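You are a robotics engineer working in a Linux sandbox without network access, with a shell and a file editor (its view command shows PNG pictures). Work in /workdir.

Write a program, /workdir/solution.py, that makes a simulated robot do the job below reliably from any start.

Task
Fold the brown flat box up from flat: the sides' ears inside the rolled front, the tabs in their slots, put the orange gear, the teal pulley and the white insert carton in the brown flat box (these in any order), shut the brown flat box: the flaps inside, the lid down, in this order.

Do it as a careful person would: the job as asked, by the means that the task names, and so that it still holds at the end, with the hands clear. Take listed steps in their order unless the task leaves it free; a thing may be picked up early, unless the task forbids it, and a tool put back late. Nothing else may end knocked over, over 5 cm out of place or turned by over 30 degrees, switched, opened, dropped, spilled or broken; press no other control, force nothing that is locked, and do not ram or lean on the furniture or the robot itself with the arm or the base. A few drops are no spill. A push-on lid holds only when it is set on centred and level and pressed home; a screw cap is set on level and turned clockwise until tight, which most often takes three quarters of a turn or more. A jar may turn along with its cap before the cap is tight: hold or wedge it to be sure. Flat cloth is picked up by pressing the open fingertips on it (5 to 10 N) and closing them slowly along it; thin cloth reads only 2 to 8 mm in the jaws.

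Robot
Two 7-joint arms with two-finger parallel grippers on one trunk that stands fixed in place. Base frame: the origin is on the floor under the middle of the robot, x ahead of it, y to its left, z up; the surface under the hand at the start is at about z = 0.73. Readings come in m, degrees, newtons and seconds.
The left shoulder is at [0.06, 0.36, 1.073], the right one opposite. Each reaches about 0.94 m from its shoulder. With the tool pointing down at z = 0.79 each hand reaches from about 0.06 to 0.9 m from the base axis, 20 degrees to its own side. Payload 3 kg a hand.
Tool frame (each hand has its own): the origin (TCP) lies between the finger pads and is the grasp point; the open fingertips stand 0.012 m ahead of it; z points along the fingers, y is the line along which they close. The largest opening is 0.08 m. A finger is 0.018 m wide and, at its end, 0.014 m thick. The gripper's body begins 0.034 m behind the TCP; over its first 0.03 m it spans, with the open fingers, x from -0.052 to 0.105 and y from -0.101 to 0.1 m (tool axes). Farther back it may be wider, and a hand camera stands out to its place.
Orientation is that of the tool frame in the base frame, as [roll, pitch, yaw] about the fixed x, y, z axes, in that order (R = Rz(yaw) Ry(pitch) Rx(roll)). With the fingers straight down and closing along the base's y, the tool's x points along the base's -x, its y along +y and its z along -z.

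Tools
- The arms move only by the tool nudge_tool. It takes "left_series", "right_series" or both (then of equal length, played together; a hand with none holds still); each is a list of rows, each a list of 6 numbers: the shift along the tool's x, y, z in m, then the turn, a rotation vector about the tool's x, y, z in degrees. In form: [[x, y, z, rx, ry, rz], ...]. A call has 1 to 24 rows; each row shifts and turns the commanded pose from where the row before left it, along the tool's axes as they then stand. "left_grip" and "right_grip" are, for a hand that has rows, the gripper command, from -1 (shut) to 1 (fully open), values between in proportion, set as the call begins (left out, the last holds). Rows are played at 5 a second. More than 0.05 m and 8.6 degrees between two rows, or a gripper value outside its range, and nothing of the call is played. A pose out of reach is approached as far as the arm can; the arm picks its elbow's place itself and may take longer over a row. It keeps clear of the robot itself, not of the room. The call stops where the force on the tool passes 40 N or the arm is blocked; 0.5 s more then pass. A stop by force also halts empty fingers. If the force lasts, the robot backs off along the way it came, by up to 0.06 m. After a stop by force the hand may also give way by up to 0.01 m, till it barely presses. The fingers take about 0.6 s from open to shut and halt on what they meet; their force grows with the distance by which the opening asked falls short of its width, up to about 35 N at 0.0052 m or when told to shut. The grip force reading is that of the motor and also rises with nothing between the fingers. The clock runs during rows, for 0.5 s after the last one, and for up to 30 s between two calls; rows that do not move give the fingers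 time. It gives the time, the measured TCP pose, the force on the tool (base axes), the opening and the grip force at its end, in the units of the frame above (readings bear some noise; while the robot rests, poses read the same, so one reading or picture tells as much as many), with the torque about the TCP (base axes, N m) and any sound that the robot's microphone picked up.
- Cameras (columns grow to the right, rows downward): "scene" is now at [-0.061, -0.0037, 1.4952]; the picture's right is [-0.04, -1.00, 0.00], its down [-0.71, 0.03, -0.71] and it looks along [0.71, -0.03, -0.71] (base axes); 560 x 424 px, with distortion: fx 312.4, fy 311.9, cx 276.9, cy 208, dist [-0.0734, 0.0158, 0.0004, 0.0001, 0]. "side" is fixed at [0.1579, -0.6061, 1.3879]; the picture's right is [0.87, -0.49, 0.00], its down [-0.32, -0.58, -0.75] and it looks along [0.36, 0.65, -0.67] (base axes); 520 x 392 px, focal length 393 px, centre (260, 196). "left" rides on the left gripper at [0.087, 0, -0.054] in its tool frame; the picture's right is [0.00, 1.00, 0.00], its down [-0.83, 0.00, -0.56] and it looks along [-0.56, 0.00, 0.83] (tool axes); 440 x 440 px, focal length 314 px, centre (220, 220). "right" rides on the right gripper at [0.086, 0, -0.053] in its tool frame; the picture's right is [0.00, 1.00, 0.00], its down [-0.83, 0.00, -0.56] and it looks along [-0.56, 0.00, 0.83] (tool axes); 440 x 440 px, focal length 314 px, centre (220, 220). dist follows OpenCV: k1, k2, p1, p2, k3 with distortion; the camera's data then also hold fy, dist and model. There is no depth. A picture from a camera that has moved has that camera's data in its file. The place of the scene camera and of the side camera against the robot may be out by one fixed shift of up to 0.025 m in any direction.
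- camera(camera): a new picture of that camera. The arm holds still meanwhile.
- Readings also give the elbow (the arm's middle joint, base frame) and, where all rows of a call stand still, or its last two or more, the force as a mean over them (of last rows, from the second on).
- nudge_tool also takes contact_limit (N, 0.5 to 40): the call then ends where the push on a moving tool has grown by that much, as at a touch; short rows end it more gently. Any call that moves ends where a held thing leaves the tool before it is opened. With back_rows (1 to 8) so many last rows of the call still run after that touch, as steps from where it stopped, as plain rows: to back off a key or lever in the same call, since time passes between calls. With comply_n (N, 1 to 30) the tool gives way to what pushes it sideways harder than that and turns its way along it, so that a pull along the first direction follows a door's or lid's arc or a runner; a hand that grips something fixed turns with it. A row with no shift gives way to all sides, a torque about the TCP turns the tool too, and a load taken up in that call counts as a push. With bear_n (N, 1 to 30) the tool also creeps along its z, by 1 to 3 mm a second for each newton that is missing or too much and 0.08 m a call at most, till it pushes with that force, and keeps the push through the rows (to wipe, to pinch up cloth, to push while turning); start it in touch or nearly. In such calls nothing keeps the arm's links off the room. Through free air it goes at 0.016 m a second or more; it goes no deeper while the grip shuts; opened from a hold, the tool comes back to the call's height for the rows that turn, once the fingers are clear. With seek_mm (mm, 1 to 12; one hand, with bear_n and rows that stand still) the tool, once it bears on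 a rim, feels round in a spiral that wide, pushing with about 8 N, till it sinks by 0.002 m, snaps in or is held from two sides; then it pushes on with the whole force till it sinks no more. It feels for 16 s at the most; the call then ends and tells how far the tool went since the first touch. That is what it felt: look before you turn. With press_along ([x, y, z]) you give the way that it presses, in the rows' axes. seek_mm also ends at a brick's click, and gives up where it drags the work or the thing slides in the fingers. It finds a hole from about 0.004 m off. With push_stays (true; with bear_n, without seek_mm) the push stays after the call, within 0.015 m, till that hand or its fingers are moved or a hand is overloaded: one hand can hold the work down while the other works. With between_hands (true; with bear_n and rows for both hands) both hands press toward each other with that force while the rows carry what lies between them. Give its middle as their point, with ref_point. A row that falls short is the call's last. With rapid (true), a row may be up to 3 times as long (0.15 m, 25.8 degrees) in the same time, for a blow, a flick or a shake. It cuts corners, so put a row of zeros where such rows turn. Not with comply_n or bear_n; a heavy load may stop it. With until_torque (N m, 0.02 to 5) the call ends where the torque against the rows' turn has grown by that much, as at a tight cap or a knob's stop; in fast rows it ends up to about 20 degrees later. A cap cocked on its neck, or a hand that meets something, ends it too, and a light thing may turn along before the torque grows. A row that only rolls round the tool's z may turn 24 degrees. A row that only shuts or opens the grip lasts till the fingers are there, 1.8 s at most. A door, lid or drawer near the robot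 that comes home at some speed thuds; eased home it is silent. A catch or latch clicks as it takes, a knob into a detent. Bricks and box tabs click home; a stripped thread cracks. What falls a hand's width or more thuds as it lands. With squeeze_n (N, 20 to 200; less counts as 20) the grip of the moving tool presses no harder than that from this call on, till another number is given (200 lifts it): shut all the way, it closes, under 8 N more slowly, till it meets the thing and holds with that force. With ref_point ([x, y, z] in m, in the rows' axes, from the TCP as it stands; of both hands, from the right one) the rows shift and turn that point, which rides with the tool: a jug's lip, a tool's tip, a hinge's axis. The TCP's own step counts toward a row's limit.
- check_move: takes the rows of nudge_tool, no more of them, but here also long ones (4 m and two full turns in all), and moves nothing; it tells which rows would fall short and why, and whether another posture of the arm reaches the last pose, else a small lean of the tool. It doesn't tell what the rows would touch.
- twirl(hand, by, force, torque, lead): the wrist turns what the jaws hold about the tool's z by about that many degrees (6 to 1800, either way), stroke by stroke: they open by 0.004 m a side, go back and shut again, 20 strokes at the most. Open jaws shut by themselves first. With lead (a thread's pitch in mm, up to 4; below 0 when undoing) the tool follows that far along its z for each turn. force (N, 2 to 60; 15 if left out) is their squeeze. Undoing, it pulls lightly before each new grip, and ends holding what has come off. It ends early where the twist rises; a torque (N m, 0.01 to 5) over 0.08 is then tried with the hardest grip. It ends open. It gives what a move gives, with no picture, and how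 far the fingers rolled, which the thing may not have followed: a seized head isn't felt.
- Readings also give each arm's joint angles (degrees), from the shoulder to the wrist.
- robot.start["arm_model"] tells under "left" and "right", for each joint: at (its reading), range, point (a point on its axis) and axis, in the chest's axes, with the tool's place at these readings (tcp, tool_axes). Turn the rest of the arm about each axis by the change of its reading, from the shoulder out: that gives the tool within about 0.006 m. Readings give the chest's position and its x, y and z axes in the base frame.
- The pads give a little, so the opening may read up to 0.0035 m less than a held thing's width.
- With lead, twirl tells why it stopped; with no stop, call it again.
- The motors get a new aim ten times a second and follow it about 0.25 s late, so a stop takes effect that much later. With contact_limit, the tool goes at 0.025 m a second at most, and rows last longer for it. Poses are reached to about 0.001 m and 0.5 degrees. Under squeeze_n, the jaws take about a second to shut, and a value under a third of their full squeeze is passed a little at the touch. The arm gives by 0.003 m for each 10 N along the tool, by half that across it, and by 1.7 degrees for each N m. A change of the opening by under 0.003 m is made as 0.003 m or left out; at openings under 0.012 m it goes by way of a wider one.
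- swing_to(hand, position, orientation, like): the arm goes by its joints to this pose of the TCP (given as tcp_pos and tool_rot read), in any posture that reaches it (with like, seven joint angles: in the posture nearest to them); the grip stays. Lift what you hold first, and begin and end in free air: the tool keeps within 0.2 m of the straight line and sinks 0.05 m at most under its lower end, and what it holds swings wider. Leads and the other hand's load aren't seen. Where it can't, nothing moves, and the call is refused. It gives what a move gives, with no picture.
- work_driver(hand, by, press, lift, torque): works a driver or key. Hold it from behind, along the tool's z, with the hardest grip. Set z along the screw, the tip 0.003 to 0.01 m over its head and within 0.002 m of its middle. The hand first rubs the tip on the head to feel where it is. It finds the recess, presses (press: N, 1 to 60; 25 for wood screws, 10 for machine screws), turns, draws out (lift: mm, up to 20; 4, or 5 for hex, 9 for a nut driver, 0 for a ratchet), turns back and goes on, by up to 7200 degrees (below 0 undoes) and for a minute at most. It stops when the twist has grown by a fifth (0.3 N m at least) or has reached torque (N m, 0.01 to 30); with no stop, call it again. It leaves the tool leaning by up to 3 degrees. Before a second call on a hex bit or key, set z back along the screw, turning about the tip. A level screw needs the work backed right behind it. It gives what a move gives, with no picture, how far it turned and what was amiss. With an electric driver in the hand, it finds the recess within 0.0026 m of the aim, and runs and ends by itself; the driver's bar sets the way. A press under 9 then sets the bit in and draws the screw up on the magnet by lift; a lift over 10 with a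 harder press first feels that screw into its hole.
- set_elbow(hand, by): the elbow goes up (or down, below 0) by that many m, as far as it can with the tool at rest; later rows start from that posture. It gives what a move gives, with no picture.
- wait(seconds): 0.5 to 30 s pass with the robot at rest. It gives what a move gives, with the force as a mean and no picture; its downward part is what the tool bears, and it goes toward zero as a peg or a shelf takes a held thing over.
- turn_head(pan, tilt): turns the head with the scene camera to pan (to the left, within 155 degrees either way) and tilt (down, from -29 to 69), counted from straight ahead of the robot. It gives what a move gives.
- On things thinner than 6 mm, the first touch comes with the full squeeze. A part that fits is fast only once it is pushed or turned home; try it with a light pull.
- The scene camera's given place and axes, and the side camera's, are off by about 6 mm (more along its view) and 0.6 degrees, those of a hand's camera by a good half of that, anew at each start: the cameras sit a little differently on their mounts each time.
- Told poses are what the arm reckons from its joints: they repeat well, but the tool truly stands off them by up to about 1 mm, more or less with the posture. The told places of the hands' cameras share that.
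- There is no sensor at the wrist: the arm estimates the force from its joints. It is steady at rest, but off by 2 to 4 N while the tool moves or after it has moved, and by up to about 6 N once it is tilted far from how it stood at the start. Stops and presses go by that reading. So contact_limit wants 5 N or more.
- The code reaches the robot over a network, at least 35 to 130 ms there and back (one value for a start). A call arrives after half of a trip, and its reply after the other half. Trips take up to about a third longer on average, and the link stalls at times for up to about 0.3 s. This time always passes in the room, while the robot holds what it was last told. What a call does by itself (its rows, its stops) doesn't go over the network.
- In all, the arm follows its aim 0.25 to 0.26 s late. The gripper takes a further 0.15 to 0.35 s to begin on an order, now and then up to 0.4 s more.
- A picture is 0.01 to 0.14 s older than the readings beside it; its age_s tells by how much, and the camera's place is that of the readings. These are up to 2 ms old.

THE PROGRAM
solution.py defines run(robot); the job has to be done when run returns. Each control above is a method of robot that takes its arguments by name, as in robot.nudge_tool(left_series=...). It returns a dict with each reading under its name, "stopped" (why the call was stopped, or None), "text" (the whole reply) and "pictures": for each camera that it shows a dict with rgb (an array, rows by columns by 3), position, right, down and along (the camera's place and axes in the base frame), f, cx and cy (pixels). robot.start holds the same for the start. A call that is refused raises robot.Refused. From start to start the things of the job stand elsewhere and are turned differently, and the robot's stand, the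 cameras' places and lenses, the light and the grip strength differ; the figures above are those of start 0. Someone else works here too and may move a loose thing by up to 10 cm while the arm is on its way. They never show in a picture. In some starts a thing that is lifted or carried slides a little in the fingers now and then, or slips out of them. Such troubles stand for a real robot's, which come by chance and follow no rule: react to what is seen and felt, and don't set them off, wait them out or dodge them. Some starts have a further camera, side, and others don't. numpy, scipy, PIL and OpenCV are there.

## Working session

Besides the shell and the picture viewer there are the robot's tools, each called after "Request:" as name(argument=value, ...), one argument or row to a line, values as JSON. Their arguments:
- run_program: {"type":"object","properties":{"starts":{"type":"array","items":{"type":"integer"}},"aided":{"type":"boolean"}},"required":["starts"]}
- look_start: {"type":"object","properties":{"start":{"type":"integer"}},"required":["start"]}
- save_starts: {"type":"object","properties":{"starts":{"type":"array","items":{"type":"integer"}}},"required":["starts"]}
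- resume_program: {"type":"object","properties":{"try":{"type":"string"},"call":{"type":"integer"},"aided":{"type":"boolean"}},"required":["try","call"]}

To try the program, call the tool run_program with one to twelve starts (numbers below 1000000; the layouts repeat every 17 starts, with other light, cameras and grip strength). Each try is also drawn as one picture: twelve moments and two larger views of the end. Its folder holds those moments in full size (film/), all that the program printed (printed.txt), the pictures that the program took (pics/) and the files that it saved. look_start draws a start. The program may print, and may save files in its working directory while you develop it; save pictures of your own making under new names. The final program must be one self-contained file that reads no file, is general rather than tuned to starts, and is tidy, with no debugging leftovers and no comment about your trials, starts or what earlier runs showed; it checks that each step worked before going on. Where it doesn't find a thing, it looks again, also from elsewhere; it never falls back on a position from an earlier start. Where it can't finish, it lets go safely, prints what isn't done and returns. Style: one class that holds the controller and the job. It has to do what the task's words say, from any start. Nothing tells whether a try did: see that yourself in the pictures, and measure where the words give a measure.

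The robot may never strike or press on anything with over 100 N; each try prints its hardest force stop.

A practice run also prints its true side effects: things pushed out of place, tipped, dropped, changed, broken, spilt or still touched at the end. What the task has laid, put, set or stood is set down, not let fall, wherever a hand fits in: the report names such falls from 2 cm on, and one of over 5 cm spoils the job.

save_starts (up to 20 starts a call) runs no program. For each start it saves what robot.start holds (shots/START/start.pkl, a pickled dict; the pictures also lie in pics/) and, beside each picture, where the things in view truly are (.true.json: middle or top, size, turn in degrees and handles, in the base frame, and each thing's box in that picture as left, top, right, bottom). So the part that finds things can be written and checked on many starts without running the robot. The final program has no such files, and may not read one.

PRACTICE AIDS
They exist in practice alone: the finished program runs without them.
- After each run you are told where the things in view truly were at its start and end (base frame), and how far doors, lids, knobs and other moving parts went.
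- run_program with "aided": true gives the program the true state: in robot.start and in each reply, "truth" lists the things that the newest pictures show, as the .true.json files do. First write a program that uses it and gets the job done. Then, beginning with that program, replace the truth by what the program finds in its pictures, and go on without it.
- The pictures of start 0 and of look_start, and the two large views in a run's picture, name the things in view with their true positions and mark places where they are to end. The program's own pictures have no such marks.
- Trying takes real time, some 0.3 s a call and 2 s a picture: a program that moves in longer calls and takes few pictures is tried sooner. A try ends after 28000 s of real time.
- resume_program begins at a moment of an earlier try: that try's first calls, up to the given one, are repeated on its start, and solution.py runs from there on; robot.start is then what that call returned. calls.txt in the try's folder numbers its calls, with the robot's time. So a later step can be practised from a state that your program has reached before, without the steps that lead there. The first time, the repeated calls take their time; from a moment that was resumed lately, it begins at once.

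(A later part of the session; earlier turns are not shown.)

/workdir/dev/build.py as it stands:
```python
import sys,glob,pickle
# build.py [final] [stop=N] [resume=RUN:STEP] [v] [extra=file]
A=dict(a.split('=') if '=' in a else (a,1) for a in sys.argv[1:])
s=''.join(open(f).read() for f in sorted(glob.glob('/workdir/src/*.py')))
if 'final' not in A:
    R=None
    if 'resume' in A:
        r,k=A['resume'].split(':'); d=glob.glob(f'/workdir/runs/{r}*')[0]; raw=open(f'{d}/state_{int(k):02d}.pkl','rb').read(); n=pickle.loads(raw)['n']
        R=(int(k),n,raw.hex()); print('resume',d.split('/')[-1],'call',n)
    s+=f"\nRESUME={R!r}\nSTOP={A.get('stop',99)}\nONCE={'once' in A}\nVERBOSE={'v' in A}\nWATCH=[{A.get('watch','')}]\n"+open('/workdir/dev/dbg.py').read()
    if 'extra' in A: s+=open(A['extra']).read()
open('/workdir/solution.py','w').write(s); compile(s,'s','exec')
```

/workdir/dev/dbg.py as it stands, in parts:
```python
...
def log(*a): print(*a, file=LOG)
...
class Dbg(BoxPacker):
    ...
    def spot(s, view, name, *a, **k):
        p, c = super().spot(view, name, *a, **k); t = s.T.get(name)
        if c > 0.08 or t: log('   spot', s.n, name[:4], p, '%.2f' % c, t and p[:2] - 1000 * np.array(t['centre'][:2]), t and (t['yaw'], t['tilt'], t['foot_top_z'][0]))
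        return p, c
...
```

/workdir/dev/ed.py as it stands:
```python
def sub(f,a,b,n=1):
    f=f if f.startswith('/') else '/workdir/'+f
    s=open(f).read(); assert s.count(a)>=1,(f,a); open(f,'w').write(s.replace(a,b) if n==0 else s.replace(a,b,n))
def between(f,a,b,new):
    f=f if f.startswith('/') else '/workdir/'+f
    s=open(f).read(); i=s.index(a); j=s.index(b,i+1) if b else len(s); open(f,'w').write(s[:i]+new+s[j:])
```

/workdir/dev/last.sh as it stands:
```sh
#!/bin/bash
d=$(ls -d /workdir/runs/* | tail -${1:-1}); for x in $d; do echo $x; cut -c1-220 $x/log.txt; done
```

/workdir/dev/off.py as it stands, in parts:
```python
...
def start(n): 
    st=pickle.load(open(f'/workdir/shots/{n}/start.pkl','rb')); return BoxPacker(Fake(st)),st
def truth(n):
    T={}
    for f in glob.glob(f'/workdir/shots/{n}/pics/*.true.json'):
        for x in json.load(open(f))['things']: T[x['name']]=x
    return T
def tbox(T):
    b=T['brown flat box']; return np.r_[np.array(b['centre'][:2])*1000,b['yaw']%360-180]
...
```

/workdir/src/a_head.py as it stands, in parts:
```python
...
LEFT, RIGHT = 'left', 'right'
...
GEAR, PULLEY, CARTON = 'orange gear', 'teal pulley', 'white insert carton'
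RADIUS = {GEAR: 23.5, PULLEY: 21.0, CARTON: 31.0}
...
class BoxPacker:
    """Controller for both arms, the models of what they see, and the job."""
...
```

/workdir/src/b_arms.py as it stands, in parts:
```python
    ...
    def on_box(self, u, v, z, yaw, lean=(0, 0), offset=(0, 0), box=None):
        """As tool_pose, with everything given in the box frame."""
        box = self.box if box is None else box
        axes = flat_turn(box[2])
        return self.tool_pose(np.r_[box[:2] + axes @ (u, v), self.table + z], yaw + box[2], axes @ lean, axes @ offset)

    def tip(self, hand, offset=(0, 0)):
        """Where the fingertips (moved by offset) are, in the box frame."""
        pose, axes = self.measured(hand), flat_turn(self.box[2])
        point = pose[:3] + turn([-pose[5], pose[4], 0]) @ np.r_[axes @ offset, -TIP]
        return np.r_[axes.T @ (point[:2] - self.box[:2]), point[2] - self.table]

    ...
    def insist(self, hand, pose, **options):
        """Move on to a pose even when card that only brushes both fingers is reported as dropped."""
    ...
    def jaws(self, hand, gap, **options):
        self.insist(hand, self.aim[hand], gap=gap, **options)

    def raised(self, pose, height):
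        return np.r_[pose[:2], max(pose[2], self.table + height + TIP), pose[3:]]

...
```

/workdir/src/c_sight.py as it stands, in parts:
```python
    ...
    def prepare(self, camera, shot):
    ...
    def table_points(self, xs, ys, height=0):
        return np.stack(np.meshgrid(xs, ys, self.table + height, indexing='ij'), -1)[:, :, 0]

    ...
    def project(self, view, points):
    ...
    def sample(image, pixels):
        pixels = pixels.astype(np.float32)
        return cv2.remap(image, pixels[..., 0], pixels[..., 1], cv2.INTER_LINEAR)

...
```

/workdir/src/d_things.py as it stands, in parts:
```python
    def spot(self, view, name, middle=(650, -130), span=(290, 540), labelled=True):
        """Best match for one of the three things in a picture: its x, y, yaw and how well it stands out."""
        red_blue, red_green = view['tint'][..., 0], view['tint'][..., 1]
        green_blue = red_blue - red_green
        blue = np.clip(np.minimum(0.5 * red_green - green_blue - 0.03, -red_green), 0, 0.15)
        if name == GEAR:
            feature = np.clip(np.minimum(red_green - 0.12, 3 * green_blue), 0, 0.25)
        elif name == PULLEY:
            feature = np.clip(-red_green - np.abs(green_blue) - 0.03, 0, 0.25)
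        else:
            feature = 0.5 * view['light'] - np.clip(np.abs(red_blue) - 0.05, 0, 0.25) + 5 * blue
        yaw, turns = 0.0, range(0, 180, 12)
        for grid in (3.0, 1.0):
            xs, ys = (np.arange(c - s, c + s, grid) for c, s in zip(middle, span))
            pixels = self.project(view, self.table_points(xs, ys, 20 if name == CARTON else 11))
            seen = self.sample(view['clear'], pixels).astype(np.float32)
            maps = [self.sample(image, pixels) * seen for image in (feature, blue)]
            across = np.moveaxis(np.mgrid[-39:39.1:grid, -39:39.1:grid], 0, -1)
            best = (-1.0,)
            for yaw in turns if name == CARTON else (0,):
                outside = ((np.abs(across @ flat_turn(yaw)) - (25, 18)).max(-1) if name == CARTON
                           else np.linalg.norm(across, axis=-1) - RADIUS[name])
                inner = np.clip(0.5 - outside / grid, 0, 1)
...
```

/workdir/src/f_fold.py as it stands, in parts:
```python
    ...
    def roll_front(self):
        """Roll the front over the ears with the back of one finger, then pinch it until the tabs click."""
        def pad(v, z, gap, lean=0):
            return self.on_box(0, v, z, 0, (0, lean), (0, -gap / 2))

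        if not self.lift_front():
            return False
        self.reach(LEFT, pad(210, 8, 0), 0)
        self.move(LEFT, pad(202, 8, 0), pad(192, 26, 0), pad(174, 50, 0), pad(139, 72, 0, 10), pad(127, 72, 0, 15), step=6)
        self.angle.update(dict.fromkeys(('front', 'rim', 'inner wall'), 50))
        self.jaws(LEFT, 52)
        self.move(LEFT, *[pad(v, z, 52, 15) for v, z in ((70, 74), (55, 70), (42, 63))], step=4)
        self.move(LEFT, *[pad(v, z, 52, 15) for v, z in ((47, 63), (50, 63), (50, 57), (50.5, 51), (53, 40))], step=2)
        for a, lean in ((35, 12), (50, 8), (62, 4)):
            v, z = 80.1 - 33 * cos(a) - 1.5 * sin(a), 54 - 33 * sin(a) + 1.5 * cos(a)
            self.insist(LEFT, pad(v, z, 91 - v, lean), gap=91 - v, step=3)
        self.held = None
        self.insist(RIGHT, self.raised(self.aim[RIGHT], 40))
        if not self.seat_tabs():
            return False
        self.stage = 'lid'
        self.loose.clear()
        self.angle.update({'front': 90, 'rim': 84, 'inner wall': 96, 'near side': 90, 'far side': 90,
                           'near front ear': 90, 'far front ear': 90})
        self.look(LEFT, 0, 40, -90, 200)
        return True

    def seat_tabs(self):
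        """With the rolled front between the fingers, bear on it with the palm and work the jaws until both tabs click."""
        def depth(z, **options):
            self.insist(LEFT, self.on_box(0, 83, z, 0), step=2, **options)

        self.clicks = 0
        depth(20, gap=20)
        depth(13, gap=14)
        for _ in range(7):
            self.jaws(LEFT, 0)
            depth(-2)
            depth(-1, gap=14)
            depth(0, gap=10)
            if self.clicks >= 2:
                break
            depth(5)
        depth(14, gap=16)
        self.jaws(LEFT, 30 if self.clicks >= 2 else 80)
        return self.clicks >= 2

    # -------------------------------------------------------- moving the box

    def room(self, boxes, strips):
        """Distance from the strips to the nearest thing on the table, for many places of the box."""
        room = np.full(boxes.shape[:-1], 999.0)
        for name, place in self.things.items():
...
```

Request:
resume_program(
  try="048_start3",
  call=178,
  aided=true,
)

```text
start 3: the program ran to its end; ended at 412 s after 62 calls; force stops 1, the hardest at 40 N; side effects: parts box front is still touched; parts box inner is still touched; parts box roll is still touched; picture: runs/057_start3/film.png
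truly, at the start (base frame, m): brown flat box middle [0.608, -0.079, 0.731], turned 143.0 degrees; orange gear middle [0.515, 0.188, 0.741], turned -88.0 degrees; brown flat box inside top [0.607, -0.08, 0.733], turned 143.0 degrees; teal pulley middle [0.63, 0.188, 0.74], turned 60.0 degrees; white insert carton middle [0.724, 0.17, 0.74], turned -111.0 degrees; brown flat box back wall middle [0.541, -0.169, 0.731], turned to -0.0 degrees (shut 90.0, open 0.0); brown flat box lid middle [0.476, -0.254, 0.731], turned to -0.0 degrees (shut 90.0, open 0.0); brown flat box right back ear middle [0.452, -0.101, 0.731], turned to 0.0 degrees (shut 90.0, open 0.0); brown flat box right lid wing middle [0.393, -0.196, 0.731], turned to 0.0 degrees (shut 90.0, open 0.0); brown flat box left back ear middle [0.63, -0.236, 0.731], turned to 0.0 degrees (shut 90.0, open 0.0); brown flat box left lid wing middle [0.556, -0.318, 0.731], turned to 0.0 degrees (shut 90.0, open 0.0); brown flat box right side middle [0.519, -0.012, 0.731], turned to 0.0 degrees (shut 90.0, open 0.0); brown flat box left side middle [0.698, -0.146, 0.731], turned to -0.0 degrees (shut 90.0, open 0.0); brown flat box lid flap middle [0.415, -0.336, 0.731], turned to 0.0 degrees (shut 90.0, open 0.0); brown flat box front wall middle [0.676, 0.011, 0.731], turned to -0.0 degrees (shut 90.0, open 0.0); brown flat box right front ear middle [0.586, 0.078, 0.731], turned to -0.0 degrees (shut 90.0, open 0.0)
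truly, at the end (base frame, m): brown flat box middle [0.626, -0.104, 0.732], turned 176.0 degrees; orange gear middle [0.515, 0.188, 0.741], turned -88.0 degrees; brown flat box inside top [0.625, -0.106, 0.733], turned 176.0 degrees; teal pulley middle [0.63, 0.188, 0.74], turned 60.0 degrees; white insert carton middle [0.724, 0.17, 0.74], turned -111.0 degrees; brown flat box front wall middle [0.631, -0.018, 0.757], turned to 90.0 degrees (shut 90.0, open 0.0); brown flat box inner wall middle [0.631, -0.024, 0.76], turned to 110.7 degrees (shut 90.0, open 0.0); brown flat box wall top middle [0.631, -0.021, 0.784], turned to 68.8 degrees (shut 90.0, open 0.0); brown flat box left front ear middle [0.689, -0.025, 0.758], turned to 90.0 degrees (shut 90.0, open 0.0); brown flat box right front ear middle [0.573, -0.017, 0.758], turned to 90.0 degrees (shut 90.0, open 0.0); brown flat box lid middle [0.611, -0.323, 0.731], turned to 0.1 degrees (shut 90.0, open 0.0); brown flat box back wall middle [0.618, -0.216, 0.732], turned to -0.1 degrees (shut 90.0, open 0.0); brown flat box right back ear middle [0.561, -0.186, 0.758], turned to 85.0 degrees (shut 90.0, open 0.0); brown flat box left back ear middle [0.679, -0.193, 0.758], turned to 85.4 degrees (shut 90.0, open 0.0); brown flat box right lid wing middle [0.51, -0.32, 0.732], turned to 0.1 degrees (shut 90.0, open 0.0); brown flat box left side middle [0.713, -0.11, 0.757], turned to 88.3 degrees (shut 90.0, open 0.0)
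truly, parts that move: brown flat box back wall turns from 90 (shut) to 0 (open) degrees: -0 at the start, -1.9 to 0.2 on the way, -0.1 at the end; brown flat box lid turns from 90 (shut) to 0 (open) degrees: -0 at the start, -0.9 to 0.3 on the way, 0.1 at the end; brown flat box right back ear turns from 90 (shut) to 0 (open) degrees: 0 at the start, 0 to 85.4 on the way, 85 at the end; brown flat box right lid wing turns from 90 (shut) to 0 (open) degrees: 0 at the start, 0 to 0.1 on the way, 0.1 at the end; brown flat box left back ear turns from 90 (shut) to 0 (open) degrees: 0 at the start, 0 to 85.9 on the way, 85.4 at the end; brown flat box left lid wing turns from 90 (shut) to 0 (open) degrees: 0 at the start, 0 to 0.3 on the way, 0.3 at the end; brown flat box right side turns from 90 (shut) to 0 (open) degrees: 0 at the start, 0 to 88.1 on the way, 88.1 at the end; brown flat box left side turns from 90 (shut) to 0 (open) degrees: -0 at the start, -0 to 88.3 on the way, 88.3 at the end
```

```bash
cd /workdir && dev/last.sh | tail -n +16
```

```text
   STOP 204 stopped in row 4 (left hand): the held thing left the tool; the commanded pose is now the measured one [-0.1 81.9 16.6] [ 0.3 -0.3 -0.5] [  -2.  -178.8   40.1] [-0.8 -0.4 -0.9]
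    . 204 l [ 0 82 17] [0 0 0] g15.7/2 [-1  3  0] t0 iw=120 RI=49 fs=88 ns=88
   STOP 206 stopped in row 2 (left hand): the held thing left the tool; the commanded pose is now the measured one [ 0.9 83.4 14.8] [-1.5 -1.   2.1] [  -2.  -178.9   40.1] [-0.7 -0.4 -0.8]
    . 206 l [ 1 83 15] [-2 -1  2] g13.9/4 [0 4 0] t0 
    . 208 l [ 1 84 15] [0 0 4] g13.9/3 [0 4 0] t0 
    . 210 l [ 0 83 14] [0 0 3] g9.0/36 [0 1 0] t0 iw=122 RI=58
    . 212 l [ 1 82 14] [-11   6  32] g9.0/37 [1 0 0] t0 RI=59
    . 214 l [ 2 83 10] [-5  3 24] g15.4/9 [2 3 1] t2 iw=105 RI=68 BA=-2
    . 216 l [ 2 83 10] [-4  4 23] g11.0/15 [2 1 0] t2 iw=109
    . 218 l [ 2 83 10] [ 1  1 11] g10.7/14 [2 1 0] t2 
    . 220 l [ 2 83 10] [ 1  1 12] g9.0/36 [2 1 0] t0 iw=111 BA=-0
    . 222 l [ 2 83 10] [-6  4 26] g9.0/36 [2 1 0] t0 
    . 224 l [ 2 82 10] [-5  2 23] g14.2/0 [2 0 0] t0 iw=108
    . 226 l [ 2 82 10] [-3  0 21] g10.7/13 [2 0 0] t0 
   STOP 228 stopped in row 3 (left hand): the held thing left the tool; the commanded pose is now the measured one [ 1.7 82.3 10.5] [-0.1 -1.4  2.4] [  -2.  -178.8   40.2] [-1.  -0.6 -1. ]
    . 228 l [ 2 82 11] [ 0 -1  2] g13.6/1 [2 2 0] t0 RI=66
    . 230 l [ 2 82 11] [ 1 -1 13] g9.0/36 [2 0 0] t0 iw=114
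    . 232 l [ 2 82 11] [-1 -1 14] g9.0/36 [2 0 0] t0 
    . 234 l [ 2 82 10] [-7  3 28] g9.0/36 [2 0 0] t0 
    . 236 l [ 2 81 10] [-3  0 22] g14.5/2 [2 0 0] t0 iw=105 RI=69
   STOP 238 stopped in row 1 (left hand): the force on the tool passed its limit at 40 N (the readings are from after the  [ 1.9 80.8 10.2] [-1.  -0.7  2.8] [  -2.  -178.9   40.1] [-0.7 -0.9 -1. ]
    . 238 l [ 2 81 10] [-1 -1  3] g9.6/2 [ 2 -1  0] t0 iw=111
   TROUBLE 239 stopped in row 1 (left hand): the force on the tool passed its limit at 40 N (th
GIVE UP
END 240 t 412 err [-1.6  1.2  0.1] FR 50/90 iw 50/111 RI 50/69 ffe 86/90 nfe 86/90 LI 0/0 BA 0/-0 nbe 86/85 fbe 86/85 nw 0/0 fs 83/88
```

```bash
cd /workdir && python3 - <<'E'
exec(open('/workdir/dev/ed.py').read())
sub('src/f_fold.py',"""        self.held = None
        self.insist(RIGHT, self.raised(self.aim[RIGHT], 40))
        if not self.seat_tabs""","""        if not self.seat_tabs""")
between('src/f_fold.py',"    def seat_tabs","    # -------------------------------------------------------- moving",'''    def seat_tabs(self):
        """Draw the inner wall upright with one finger and bear on the rim with the palm until both tabs click."""
        def go(v, z, **options):
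            self.insist(LEFT, self.on_box(0, v, z, 0), step=2, **options)

        self.clicks, wall = 0, 83
        go(wall, 20, gap=20)
        for pull in (8, 9, 10, 8):
            go(wall, 14, gap=14)
            self.jaws(LEFT, 0)
            wall = self.tip(LEFT)[1]
            go(wall, 15, gap=22)
            go(wall + pull, 15)
            go(wall + pull, 5)
            go(wall + pull, -2)
            if self.clicks < 2:
                go(wall + pull - 2, -2)
                go(wall + pull + 1, -2)
            if self.clicks >= 2:
                break
        go(wall + 4, 15)
        self.jaws(LEFT, 30 if self.clicks >= 2 else 80)
        return self.clicks >= 2

''')
E
python3 dev/build.py resume=048_start3:12 watch=12,22,23 once
```

```text
resume 048_start3 call 178
```

Request:
resume_program(
  try="048_start3",
  call=178,
  aided=true,
)

```text
start 3: the program ran to its end; ended at 484 s after 113 calls; force stops 0; side effects: none; picture: runs/058_start3/film.png
truly, at the start (base frame, m): brown flat box middle [0.608, -0.079, 0.731], turned 143.0 degrees; orange gear middle [0.515, 0.188, 0.741], turned -88.0 degrees; brown flat box inside top [0.607, -0.08, 0.733], turned 143.0 degrees; teal pulley middle [0.63, 0.188, 0.74], turned 60.0 degrees; white insert carton middle [0.724, 0.17, 0.74], turned -111.0 degrees; brown flat box back wall middle [0.541, -0.169, 0.731], turned to -0.0 degrees (shut 90.0, open 0.0); brown flat box lid middle [0.476, -0.254, 0.731], turned to -0.0 degrees (shut 90.0, open 0.0); brown flat box right back ear middle [0.452, -0.101, 0.731], turned to 0.0 degrees (shut 90.0, open 0.0); brown flat box right lid wing middle [0.393, -0.196, 0.731], turned to 0.0 degrees (shut 90.0, open 0.0); brown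 flat box left back ear middle [0.63, -0.236, 0.731], turned to 0.0 degrees (shut 90.0, open 0.0); brown flat box left lid wing middle [0.556, -0.318, 0.731], turned to 0.0 degrees (shut 90.0, open 0.0); brown flat box right side middle [0.519, -0.012, 0.731], turned to 0.0 degrees (shut 90.0, open 0.0); brown flat box left side middle [0.698, -0.146, 0.731], turned to -0.0 degrees (shut 90.0, open 0.0); brown flat box lid flap middle [0.415, -0.336, 0.731], turned to 0.0 degrees (shut 90.0, open 0.0); brown flat box front wall middle [0.676, 0.011, 0.731], turned to -0.0 degrees (shut 90.0, open 0.0); brown flat box right front ear middle [0.586, 0.078, 0.731], turned to -0.0 degrees (shut 90.0, open 0.0)
truly, at the end (base frame, m): brown flat box middle [0.61, -0.054, 0.731], turned 180.0 degrees; orange gear middle [0.576, -0.079, 0.744], turned -59.0 degrees; brown flat box inside top [0.61, -0.055, 0.733], turned 180.0 degrees; teal pulley middle [0.635, 0.104, 0.74], turned 41.0 degrees; white insert carton middle [0.724, 0.17, 0.74], turned -111.0 degrees; brown flat box wall top middle [0.61, 0.03, 0.783], turned to 79.8 degrees (shut 90.0, open 0.0); brown flat box front wall middle [0.61, 0.033, 0.757], turned to 89.5 degrees (shut 90.0, open 0.0); brown flat box left front ear middle [0.668, 0.03, 0.758], turned to 89.6 degrees (shut 90.0, open 0.0); brown flat box inner wall middle [0.61, 0.026, 0.759], turned to 99.3 degrees (shut 90.0, open 0.0); brown flat box right front ear middle [0.553, 0.03, 0.757], turned to 89.6 degrees (shut 90.0, open 0.0); brown flat box left side middle [0.697, -0.054, 0.757], turned to 88.8 degrees (shut 90.0, open 0.0); brown flat box right side middle [0.524, -0.053, 0.757], turned to 90.0 degrees (shut 90.0, open 0.0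); brown flat box left back ear middle [0.669, -0.139, 0.758], turned to 85.8 degrees (shut 90.0, open 0.0); brown flat box right back ear middle [0.552, -0.139, 0.757], turned to 85.4 degrees (shut 90.0, open 0.0); brown flat box back wall middle [0.61, -0.166, 0.732], turned to 0.0 degrees (shut 90.0, open 0.0); brown flat box lid middle [0.61, -0.273, 0.732], turned to -0.0 degrees (shut 90.0, open 0.0)
truly, parts that move: brown flat box back wall turns from 90 (shut) to 0 (open) degrees: -0 at the start, -0.4 to 0.1 on the way, 0 at the end; brown flat box lid turns from 90 (shut) to 0 (open) degrees: -0 at the start, -0 to 0.5 on the way, -0 at the end; brown flat box right back ear turns from 90 (shut) to 0 (open) degrees: 0 at the start, 0 to 85.4 on the way, 85.4 at the end; brown flat box right lid wing turns from 90 (shut) to 0 (open) degrees: 0 at the start, 0 to 0.1 on the way, 0.1 at the end; brown flat box left back ear turns from 90 (shut) to 0 (open) degrees: 0 at the start, 0 to 85.9 on the way, 85.8 at the end; brown flat box left lid wing turns from 90 (shut) to 0 (open) degrees: 0 at the start, 0 to 0.3 on the way, 0.3 at the end; brown flat box right side turns from 90 (shut) to 0 (open) degrees: 0 at the start, 0 to 90 on the way, 90 at the end; brown flat box left side turns from 90 (shut) to 0 (open) degrees: -0 at the start, -0 to 88.8 on the way, 88.8 at the end
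```

```bash
cd /workdir && dev/last.sh | tail -n +11
```

```text
    . 194 l [-1 70 35] [0 3 7] g39.4/1 [0 2 1] t0 iw=85 RI=38 FR=90 ffe=92 nfe=92 fs=83 ns=83
    . 196 l [-1 74 30] [-5  8 10] g31.0/15 [0 2 1] t0 iw=104 ffe=89 nfe=89
   STOP 198 stopped in row 2 (left hand): the held thing left the tool; the commanded pose is now the measured one [-1.  75.1 27.3] [0.1 1.1 0.8] [   2.  -182.1    5.1] [-0.5 -1.2  2.3]
    . 198 l [-1 75 27] [0 1 1] g28.4/2 [-1  2  1] t0 RI=41 fs=86 ns=86
    . 200 l [-1 76 28] [0 3 2] g26.1/5 [0 2 1] t0 iw=108
    . 202 l [ 0 76 27] [-1  0  5] g27.8/1 [0 2 1] t0 
   STOP 204 stopped in row 4 (left hand): the held thing left the tool; the commanded pose is now the measured one [-0.2 80.2 23.2] [-1.8  0.3  1.7] [   2.1 -181.9    5. ] [-1.5 -1.1  3.3]
    . 204 l [ 0 80 23] [-2  0  2] g20.0/3 [0 3 1] t0 iw=113 RI=48
    . 206 l [ 0 80 24] [-1 -1  1] g20.0/3 [0 3 1] t0 
    . 208 l [ 1 81 22] [-1 -3  4] g19.4/1 [0 3 1] t0 iw=116
    . 210 l [ 1 82 18] [-4  0  8] g14.8/5 [0 3 1] t0 iw=122 fs=87
    . 212 l [ 2 85 17] [-2  3  6] g8.7/36 [0 3 1] t0 RI=57
    . 214 l [ 0 84 15] [-2 -3  1] g22.3/2 [0 3 1] t0 iw=119 RI=49
    . 216 l [ 0 90 15] [-1 -7  0] g22.6/3 [0 4 1] t0 iw=122 RI=53
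    . 218 l [ 1 91 11] [-8 -2 14] g22.0/1 [0 4 1] t0 iw=120 RI=57
    . 220 l [ 1 90 10] [-13   0  25] g22.0/0 [0 4 1] t0 iw=107 RI=69
    . 222 l [ 1 89 10] [-11   2  26] g22.0/0 [0 4 1] t0 
    . 224 l [ 1 90 10] [-13  -1  26] g22.0/0 [0 4 1] t0 
    . 226 l [ 1 85 13] [-1  0  0] g13.9/0 [0 4 1] t0 iw=109
    . 228 l [ 1 87 14] [0 1 1] g9.0/36 [0 4 1] t0 iw=115 RI=65
    . 230 l [ 0 86 15] [-1 -2  1] g22.3/1 [0 4 1] t0 iw=109 RI=60
    . 232 l [ 1 93 15] [ 0 -8  0] g22.9/2 [0 4 1] t0 iw=119
    . 234 l [ 1 93 11] [-2 -4 11] g22.6/1 [0 4 1] t0 iw=116 RI=64
   heard 236 click, click
    . 236 l [ 1 92  9] [-8 -1 23] g22.0/0 [0 4 1] t0 iw=99 RI=80
    . 238 l [ 1 90 15] [0 0 0] g22.0/0 [0 4 1] t0 
    . 240 l [ 0 90 14] [0 0 1] g30.2/0 [0 4 1] t0 
    . 242 l [ 0 90 79] [1 0 0] g30.2/0 [0 4 1] t0 
    . 244 [0 4 1] t0 
   look 246 l 0.99 [ 625.1 -100.1   -4.1] err [ 0.1 -1.1 -1.1] RI 84/80
13 the things found again call 246 t 420
   spot 250 oran [513. 189.   0.] 0.22 [-2.  1.] (-88.0, 0, 0.73)
   spot 250 teal [637. 185.   0.] 0.14 [ 7. -3.] (60.0, 0, 0.73)
   spot 250 whit [723. 167.  66.] 0.33 [-1. -3.] (-111.0, 0, 0.73)
14 the tray brought within reach call 250 t 426
   plan [ 625.1 -100.1   -4.1] -> [610. -50.   0.] edge 444
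   look 253 r 0.78 [622.7 -96.1  -4.1] err [-1.3  2.9 -1.1] RI 84/80
   look 262 r 0.99 [609.6 -51.9  -1. ] err [-0.4  2.1 -1. ] RI 84/80
15 the orange gear put in call 263 t 450
   spot 266 oran [515. 188.   0.] 0.22 [0. 0.] (-88.0, 0, 0.73)
   grasp 267 left [515. 188.] [-30.  47.   0.]
   grasp 271 left [576.2 -79.3] [-1.  45.5  0. ]
   spot 280 oran [578.2 -78.3   0. ] 0.13 [2.2 0.7] (-59.0, 0, 0.733)
16 the teal pulley put in call 280 t 471
   spot 283 teal [635. 189.   0.] 0.16 [5. 1.] (60.0, 0, 0.73)
   grasp 284 left [635. 189.] [-30.  42.   0.]
   grasp 288 left [642.1 -80.5] [-1.  40.9  0. ]
   STOP 290 stopped in row 6 (left hand): the held thing left the tool; the commanded pose is now the measured one [ 28.  110.8  74.5] [-0.1  1.1 -0.1] [-171.4 -470.6  247.6] [-0.7 -0.2  1.2]
   TROUBLE 290 stopped in row 6 (left hand): the held thing left the tool; the commanded pose i
GIVE UP
END 291 t 484 err [-0.4  2.1 -1. ] RI 84/80 FR 90/90 ffe 90/90 iw 96/99 nfe 90/90 fs 90/89 ns 90/90 fbe 86/86 nbe 86/85 BA 0/0 LI 0/-0
```

```bash
cd /workdir && ls runs/058_start3/pics | tail -12; tail -14 runs/058_start3/calls.txt; python3 - <<'E'
import cv2,glob,numpy as np
fs=sorted(glob.glob('/workdir/runs/058_start3/pics/*left.png'))[-4:]
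print(fs)
ims=[cv2.imread(f) for f in fs]
cv2.imwrite('/workdir/v/a.png',np.vstack([np.hstack(ims[:2]),np.hstack(ims[2:])]))
E
```

```text
290_right.json
290_right.png
300_right.json
300_right.png
304_left.json
304_left.png
319_left.json
319_left.png
322_left.json
322_left.png
330_scene.json
330_scene.png
278 470.1 s nudge_tool
279 471.1 s nudge_tool
280 471.2 s camera
281 472.0 s nudge_tool
282 473.9 s nudge_tool
283 474.0 s camera
284 474.9 s nudge_tool
285 476.3 s nudge_tool
286 477.3 s nudge_tool
287 479.0 s nudge_tool
288 480.8 s nudge_tool
289 482.2 s nudge_tool
290 483.7 s nudge_tool
291 483.8 s camera
['/workdir/runs/058_start3/pics/287_left.png', '/workdir/runs/058_start3/pics/304_left.png', '/workdir/runs/058_start3/pics/319_left.png', '/workdir/runs/058_start3/pics/322_left.png']
```

View /workdir/v/a.png

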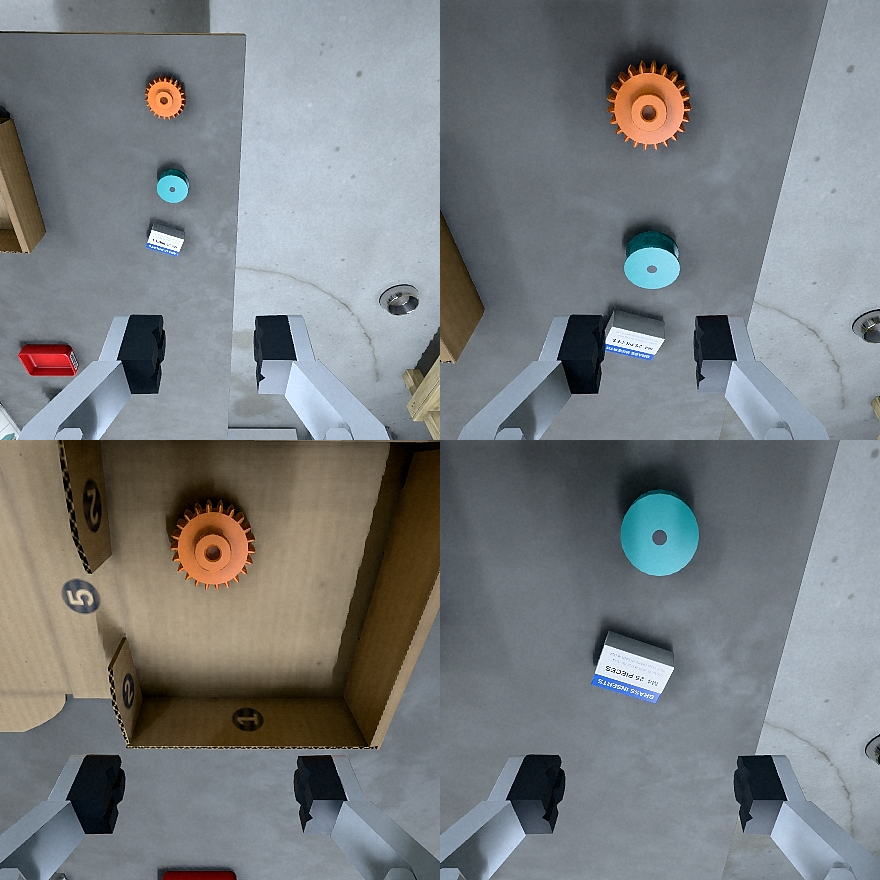

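View /workdir/runs/058_start3/film.png

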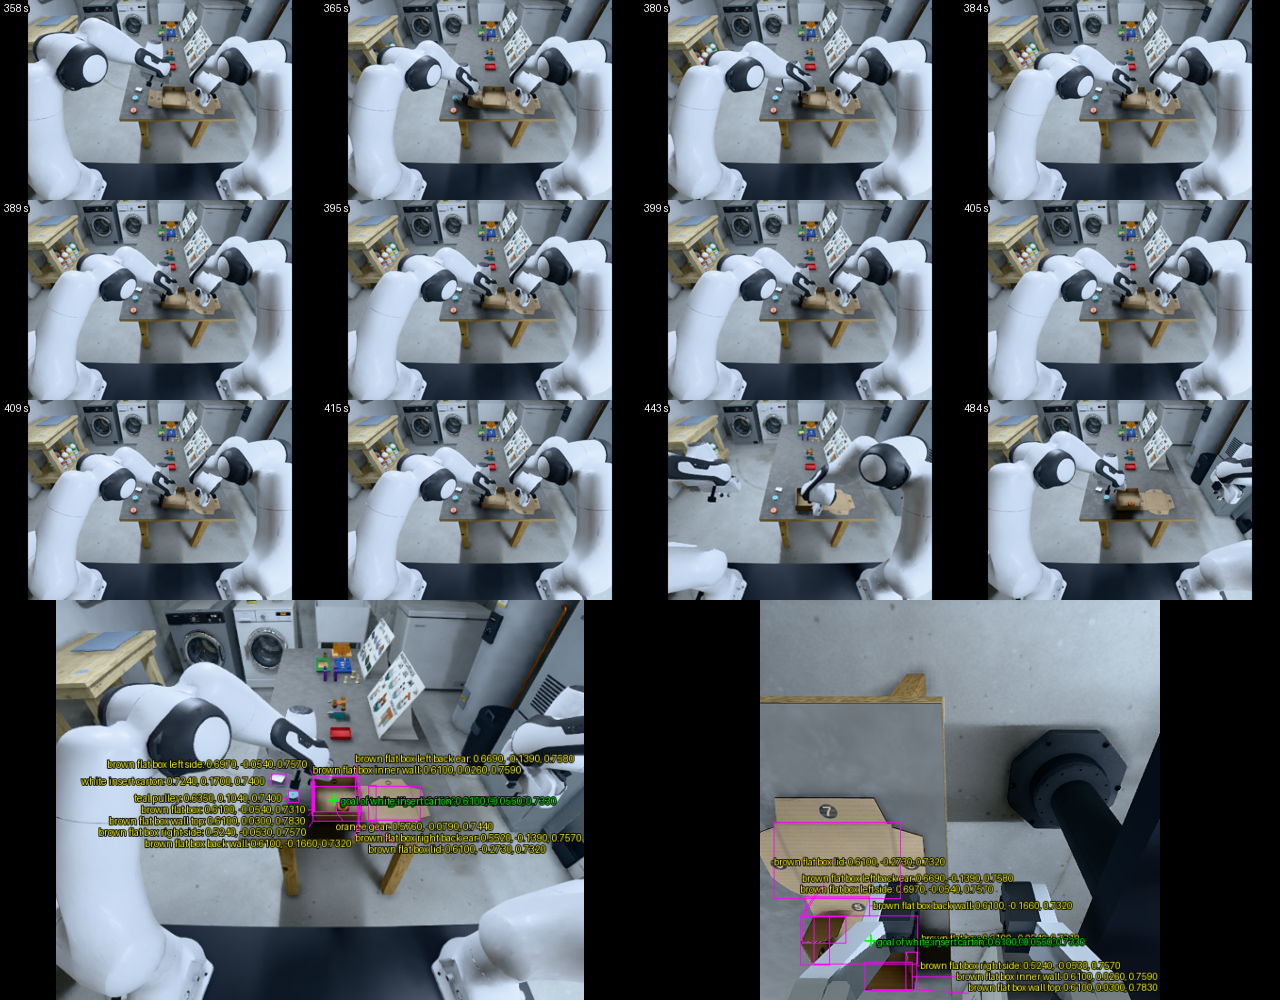

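```bash
cd /workdir && cat dev/off.py; python3 - <<'E'
import cv2,glob,numpy as np
for f,pts in (('runs/058_start3/pics/319_left.png',dict(gear=(225,95),card=(300,200),cardwall=(400,200),grey=(200,330),red=(200,436))),('runs/058_start3/pics/322_left.png',dict(teal=(235,80),side=(220,53),grey=(100,150),white=(200,225),blue=(190,250)))):
    im=np.log(cv2.GaussianBlur(cv2.imread(f)[...,::-1].astype(np.float32),(0,0),1.5)+8)
    g=im[pts['grey'][1],pts['grey'][0]]
    for k,(x,y) in pts.items():
        c=im[y,x]-g; print(k,'rb %.2f rg %.2f gb %.2f light %.2f'%(c[0]-c[2],c[0]-c[1],c[1]-c[2],c.mean()))
E
```

```text
import sys,pickle,time,json,glob; sys.path.insert(0,'/workdir/dev')
import numpy as np, cv2
np.set_printoptions(precision=1,suppress=True,linewidth=200)
src=''.join(open(f).read() for f in sorted(glob.glob('/workdir/src/*.py')))
exec(src)
class Fake:
    def __init__(s,st): s.start=st
def start(n): 
    st=pickle.load(open(f'/workdir/shots/{n}/start.pkl','rb')); return BoxPacker(Fake(st)),st
def truth(n):
    T={}
    for f in glob.glob(f'/workdir/shots/{n}/pics/*.true.json'):
        for x in json.load(open(f))['things']: T[x['name']]=x
    return T
def tbox(T):
    b=T['brown flat box']; return np.r_[np.array(b['centre'][:2])*1000,b['yaw']%360-180]
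def show(b,v,z=1):
    im=cv2.resize(np.ascontiguousarray(v['rgb'][:,:,::-1]),None,fx=z,fy=z); im[cv2.resize(v['clear'],None,fx=z,fy=z)==0]//=2
    a,bb,sh,n,e,f=b.find_edges(v,3); C=np.concatenate([s[1] for s in b.shapes()]); p=b.project(v,C[a]+sh[:,None]*(C[bb]-C[a]))
    for q,ee,ff in zip(p,e,f): cv2.circle(im,tuple(np.round((q+.5)*z-.5).astype(int).tolist()),1,(0,255,0) if ff and np.linalg.norm(q-ee)<1.6 else (0,0,255),-1)
    return im
def grid(ims,n,out='/workdir/v/m.png'):
    H=max(i.shape[0] for i in ims); W=max(i.shape[1] for i in ims)
    ims=[cv2.copyMakeBorder(i,0,H-i.shape[0],0,W-i.shape[1],0) for i in ims]
    while len(ims)%n: ims.append(ims[0]*0)
    cv2.imwrite(out,np.vstack([np.hstack(ims[i:i+n]) for i in range(0,len(ims),n)]))
gear rb 1.21 rg 0.62 gb 0.59 light -0.45
card rb 0.37 rg 0.15 gb 0.21 light 0.16
cardwall rb 1.08 rg 0.33 gb 0.75 light -0.82
grey rb 0.00 rg 0.00 gb 0.00 light 0.00
red rb 2.25 rg 2.23 gb 0.02 light -1.83
teal rb -0.94 rg -0.90 gb -0.04 light -0.02
side rb -1.30 rg -1.26 gb -0.04 light -0.54
grey rb 0.00 rg 0.00 gb 0.00 light 0.00
white rb 0.00 rg 0.01 gb -0.00 light 0.62
blue rb -0.49 rg -0.19 gb -0.31 light 0.27
```

```bash
cd /workdir && cat > dev/see.py <<'E'
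exec(open('/workdir/dev/off.py').read())
import os,re
def load(run,n):
    d=glob.glob(f'/workdir/runs/{run}*')[0]; f=glob.glob(f'{d}/see_{n:03d}_*.pkl')[0]; cam=f[:-4].split('_')[-1]
    state,reply,*shot=pickle.load(open(f,'rb'))
    b=BoxPacker.__new__(BoxPacker); b.__dict__.update(state); b.reply=reply
    return b,cam,d,shot
def pic(d,name):
    j=json.load(open(f'{d}/pics/{name}.json')); j['rgb']=cv2.imread(f'{d}/pics/{name}.png')[...,::-1]; return j
E
python3 - <<'E'
exec(open('/workdir/dev/see.py').read())
b,cam,d,_=load('058',283); j=pic(d,'322_left'); print({k:v for k,v in j.items() if k!='rgb'}); print(b.grey)
v=b.prepare(cam,j); print(b.grey)
print(b.spot(v,PULLEY,(637,185),(130,130)))
rb,rg=v['tint'][...,0],v['tint'][...,1]; gb=rb-rg
f=np.clip(-rg-np.abs(gb)-0.03,0,0.25)
xs,ys=np.arange(570,690,.5),np.arange(128,248,.5)
px=b.project(v,b.table_points(xs,ys,11))
cv2.imwrite('/workdir/v/a.png',np.hstack([b.sample(np.ascontiguousarray(j['rgb'][...,::-1]),px),np.dstack([b.sample(f*1000,px).astype(np.uint8)]*3),np.dstack([b.sample(v['clear']*255,px)]*3)]))
print(rg[80,235],gb[80,235],rg[150,100],gb[150,100])
E
```

```text
{'position': [0.5923, 0.1855, 0.9245], 'right': [-0.0031, 1.0, -0.0076], 'down': [0.8246, 0.0068, 0.5656], 'along': [0.5656, -0.0044, -0.8246], 'f': 314.0, 'cx': 220.0, 'cy': 220.0, 'age_s': 0.051}
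{'left': array([-0.1, -0.1], dtype=float32), 'right': array([-0.1, -0.1], dtype=float32), 'scene': array([-0.1, -0.1], dtype=float32)}
{'left': array([-0.1, -0.1], dtype=float32), 'right': array([-0.1, -0.1], dtype=float32), 'scene': array([-0.1, -0.1], dtype=float32)}
(array([635., 189.,   0.]), 0.15881521999835968)
-0.87612283 -0.039278984 0.0060702674 0.006992344
```

View /workdir/v/a.png

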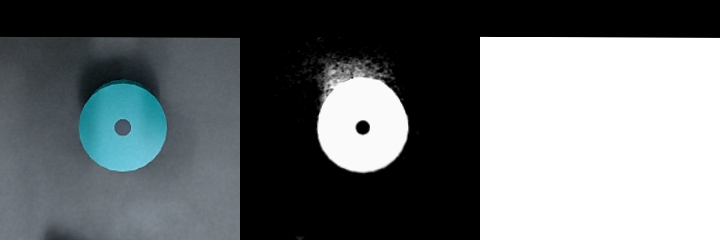

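```bash
cd /workdir && python3 - <<'E'
exec(open('/workdir/dev/off.py').read())
np.set_printoptions(precision=2)
R={GEAR:[],PULLEY:[],'card':[],CARTON:[]}
for n in range(37):
    b,st=start(n); T=truth(n); b.box=tbox(T)
    for cam in ('left','scene'):
        v=b.prepare(cam,st['pictures'][cam])
        for name in (GEAR,PULLEY,'card'):
            if name!='card' and name not in T: continue
            c=np.array(T[name]['centre'][:2])*1000 if name!='card' else b.box[:2]
            px=b.project(v,b.table_points(c[0]+np.arange(-14,15,2),c[1]+np.arange(-14,15,2),14))
            if b.sample(v['clear'],px).mean()<1: continue
            rb,rg=(np.median(b.sample(v['tint'][...,k],px)) for k in (0,1))
            R[name].append((n,cam=='left',rg,rb-rg))
for k,r in R.items():
    r=np.array(r)
    if len(r):
        for c in (0,1):
            q=r[r[:,1]==c]
            if len(q): print(k,c,len(q),'rg',np.percentile(q[:,2],[0,10,50,90,100]),'gb',np.percentile(q[:,3],[0,10,50,90,100]))
E
```

```text
orange gear 0 37 rg [0.03 0.07 0.26 0.36 0.48] gb [-0.    0.01  0.09  0.17  0.3 ]
orange gear 1 29 rg [0.36 0.46 0.54 0.6  0.63] gb [0.16 0.33 0.55 0.9  1.28]
teal pulley 0 36 rg [-0.58 -0.42 -0.25 -0.1  -0.04] gb [-0.06 -0.05 -0.03 -0.01  0.02]
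teal pulley 1 34 rg [-1.27 -1.07 -0.71 -0.49 -0.28] gb [-0.06 -0.05 -0.04 -0.04 -0.  ]
card 0 37 rg [0.05 0.13 0.14 0.14 0.15] gb [0.19 0.2  0.21 0.21 0.23]
```

```bash
cd /workdir && python3 - <<'E'
exec(open('/workdir/dev/ed.py').read())
sub('src/d_things.py',"np.clip(np.minimum(red_green - 0.12, 3 * green_blue), 0, 0.25)","np.clip(np.minimum(red_green - 0.25 * green_blue - 0.1, 3 * green_blue), 0, 0.4)")
sub('src/d_things.py',"np.clip(-red_green - np.abs(green_blue) - 0.03, 0, 0.25)","np.clip(-red_green - np.abs(green_blue) - 0.03, 0, 0.7)")
sub('src/d_things.py',"20 if name == CARTON else 11","{GEAR: 11, PULLEY: 15, CARTON: 20}[name]")
E
python3 - <<'E'
exec(open('/workdir/dev/see.py').read())
np.set_printoptions(precision=2)
for n,p in ((250,'287_left'),(266,'304_left'),(280,'319_left'),(283,'322_left')):
    b,cam,d,_=load('058',n); v=b.prepare(cam,pic(d,p))
    print(n,[(k[:4],*b.spot(v,k)) for k in RADIUS])
R={k:[] for k in RADIUS}; N={k:[] for k in RADIUS}
for n in range(37):
    b,st=start(n); T=truth(n); b.box=tbox(T)
    v=b.prepare('left',st['pictures']['left'])
    for name in RADIUS:
        p,c=b.spot(v,name); e=np.linalg.norm(p[:2]-np.array(T[name]['centre'][:2])*1000)
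        (R if e<25 else N)[name].append(round(c,2))
for k in R: print(k,sorted(R[k]),'wrong',sorted(N[k]))
E
```

```text
250 [('oran', array([513., 189.,   0.]), 0.2781181335449219), ('teal', array([622., 188.,   0.]), 0.3498436212539673), ('whit', array([723., 167.,  66.]), 0.33325934410095215)]
266 [('oran', array([515., 188.,   0.]), 0.28685441613197327), ('teal', array([619., 186.,   0.]), 0.3148977756500244), ('whit', array([637., 188., 168.]), 0.03863271325826645)]
280 [('oran', array([575., -79.,   0.]), 0.2575511932373047), ('teal', array([ 540., -161.,    0.]), 0.0), ('whit', array([708.,  71.,  78.]), 0.06821300834417343)]
283 [('oran', array([605., 102.,   0.]), 0.0), ('teal', array([630., 189.,   0.]), 0.4955826699733734), ('whit', array([724., 169.,  68.]), 0.41313600540161133)]
orange gear [0.17, 0.17, 0.18, 0.18, 0.19, 0.22, 0.23, 0.23, 0.23, 0.23, 0.24, 0.24, 0.24, 0.24, 0.24, 0.24, 0.24, 0.25, 0.25, 0.25, 0.25, 0.25, 0.25, 0.26, 0.26, 0.26, 0.27, 0.28, 0.28, 0.28] wrong [0.0, 0.0, 0.0, 0.0, 0.0, 0.0, 0.01]
teal pulley [0.21, 0.3, 0.31, 0.31, 0.32, 0.34, 0.34, 0.35, 0.35, 0.36, 0.36, 0.37, 0.38, 0.38, 0.38, 0.39, 0.39, 0.4, 0.4, 0.4, 0.4, 0.4, 0.41, 0.41, 0.42, 0.42, 0.43, 0.43, 0.43, 0.44, 0.47, 0.49, 0.51, 0.52, 0.57] wrong [0.16, 0.21]
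white insert carton [0.21, 0.23, 0.24, 0.25, 0.26, 0.28, 0.33, 0.34, 0.35, 0.35, 0.36, 0.37, 0.37, 0.37, 0.38, 0.38, 0.39, 0.39, 0.41, 0.41, 0.42, 0.42, 0.43, 0.43] wrong [0.02, 0.03, 0.03, 0.04, 0.04, 0.04, 0.05, 0.05, 0.05, 0.05, 0.05, 0.06, 0.06]
```

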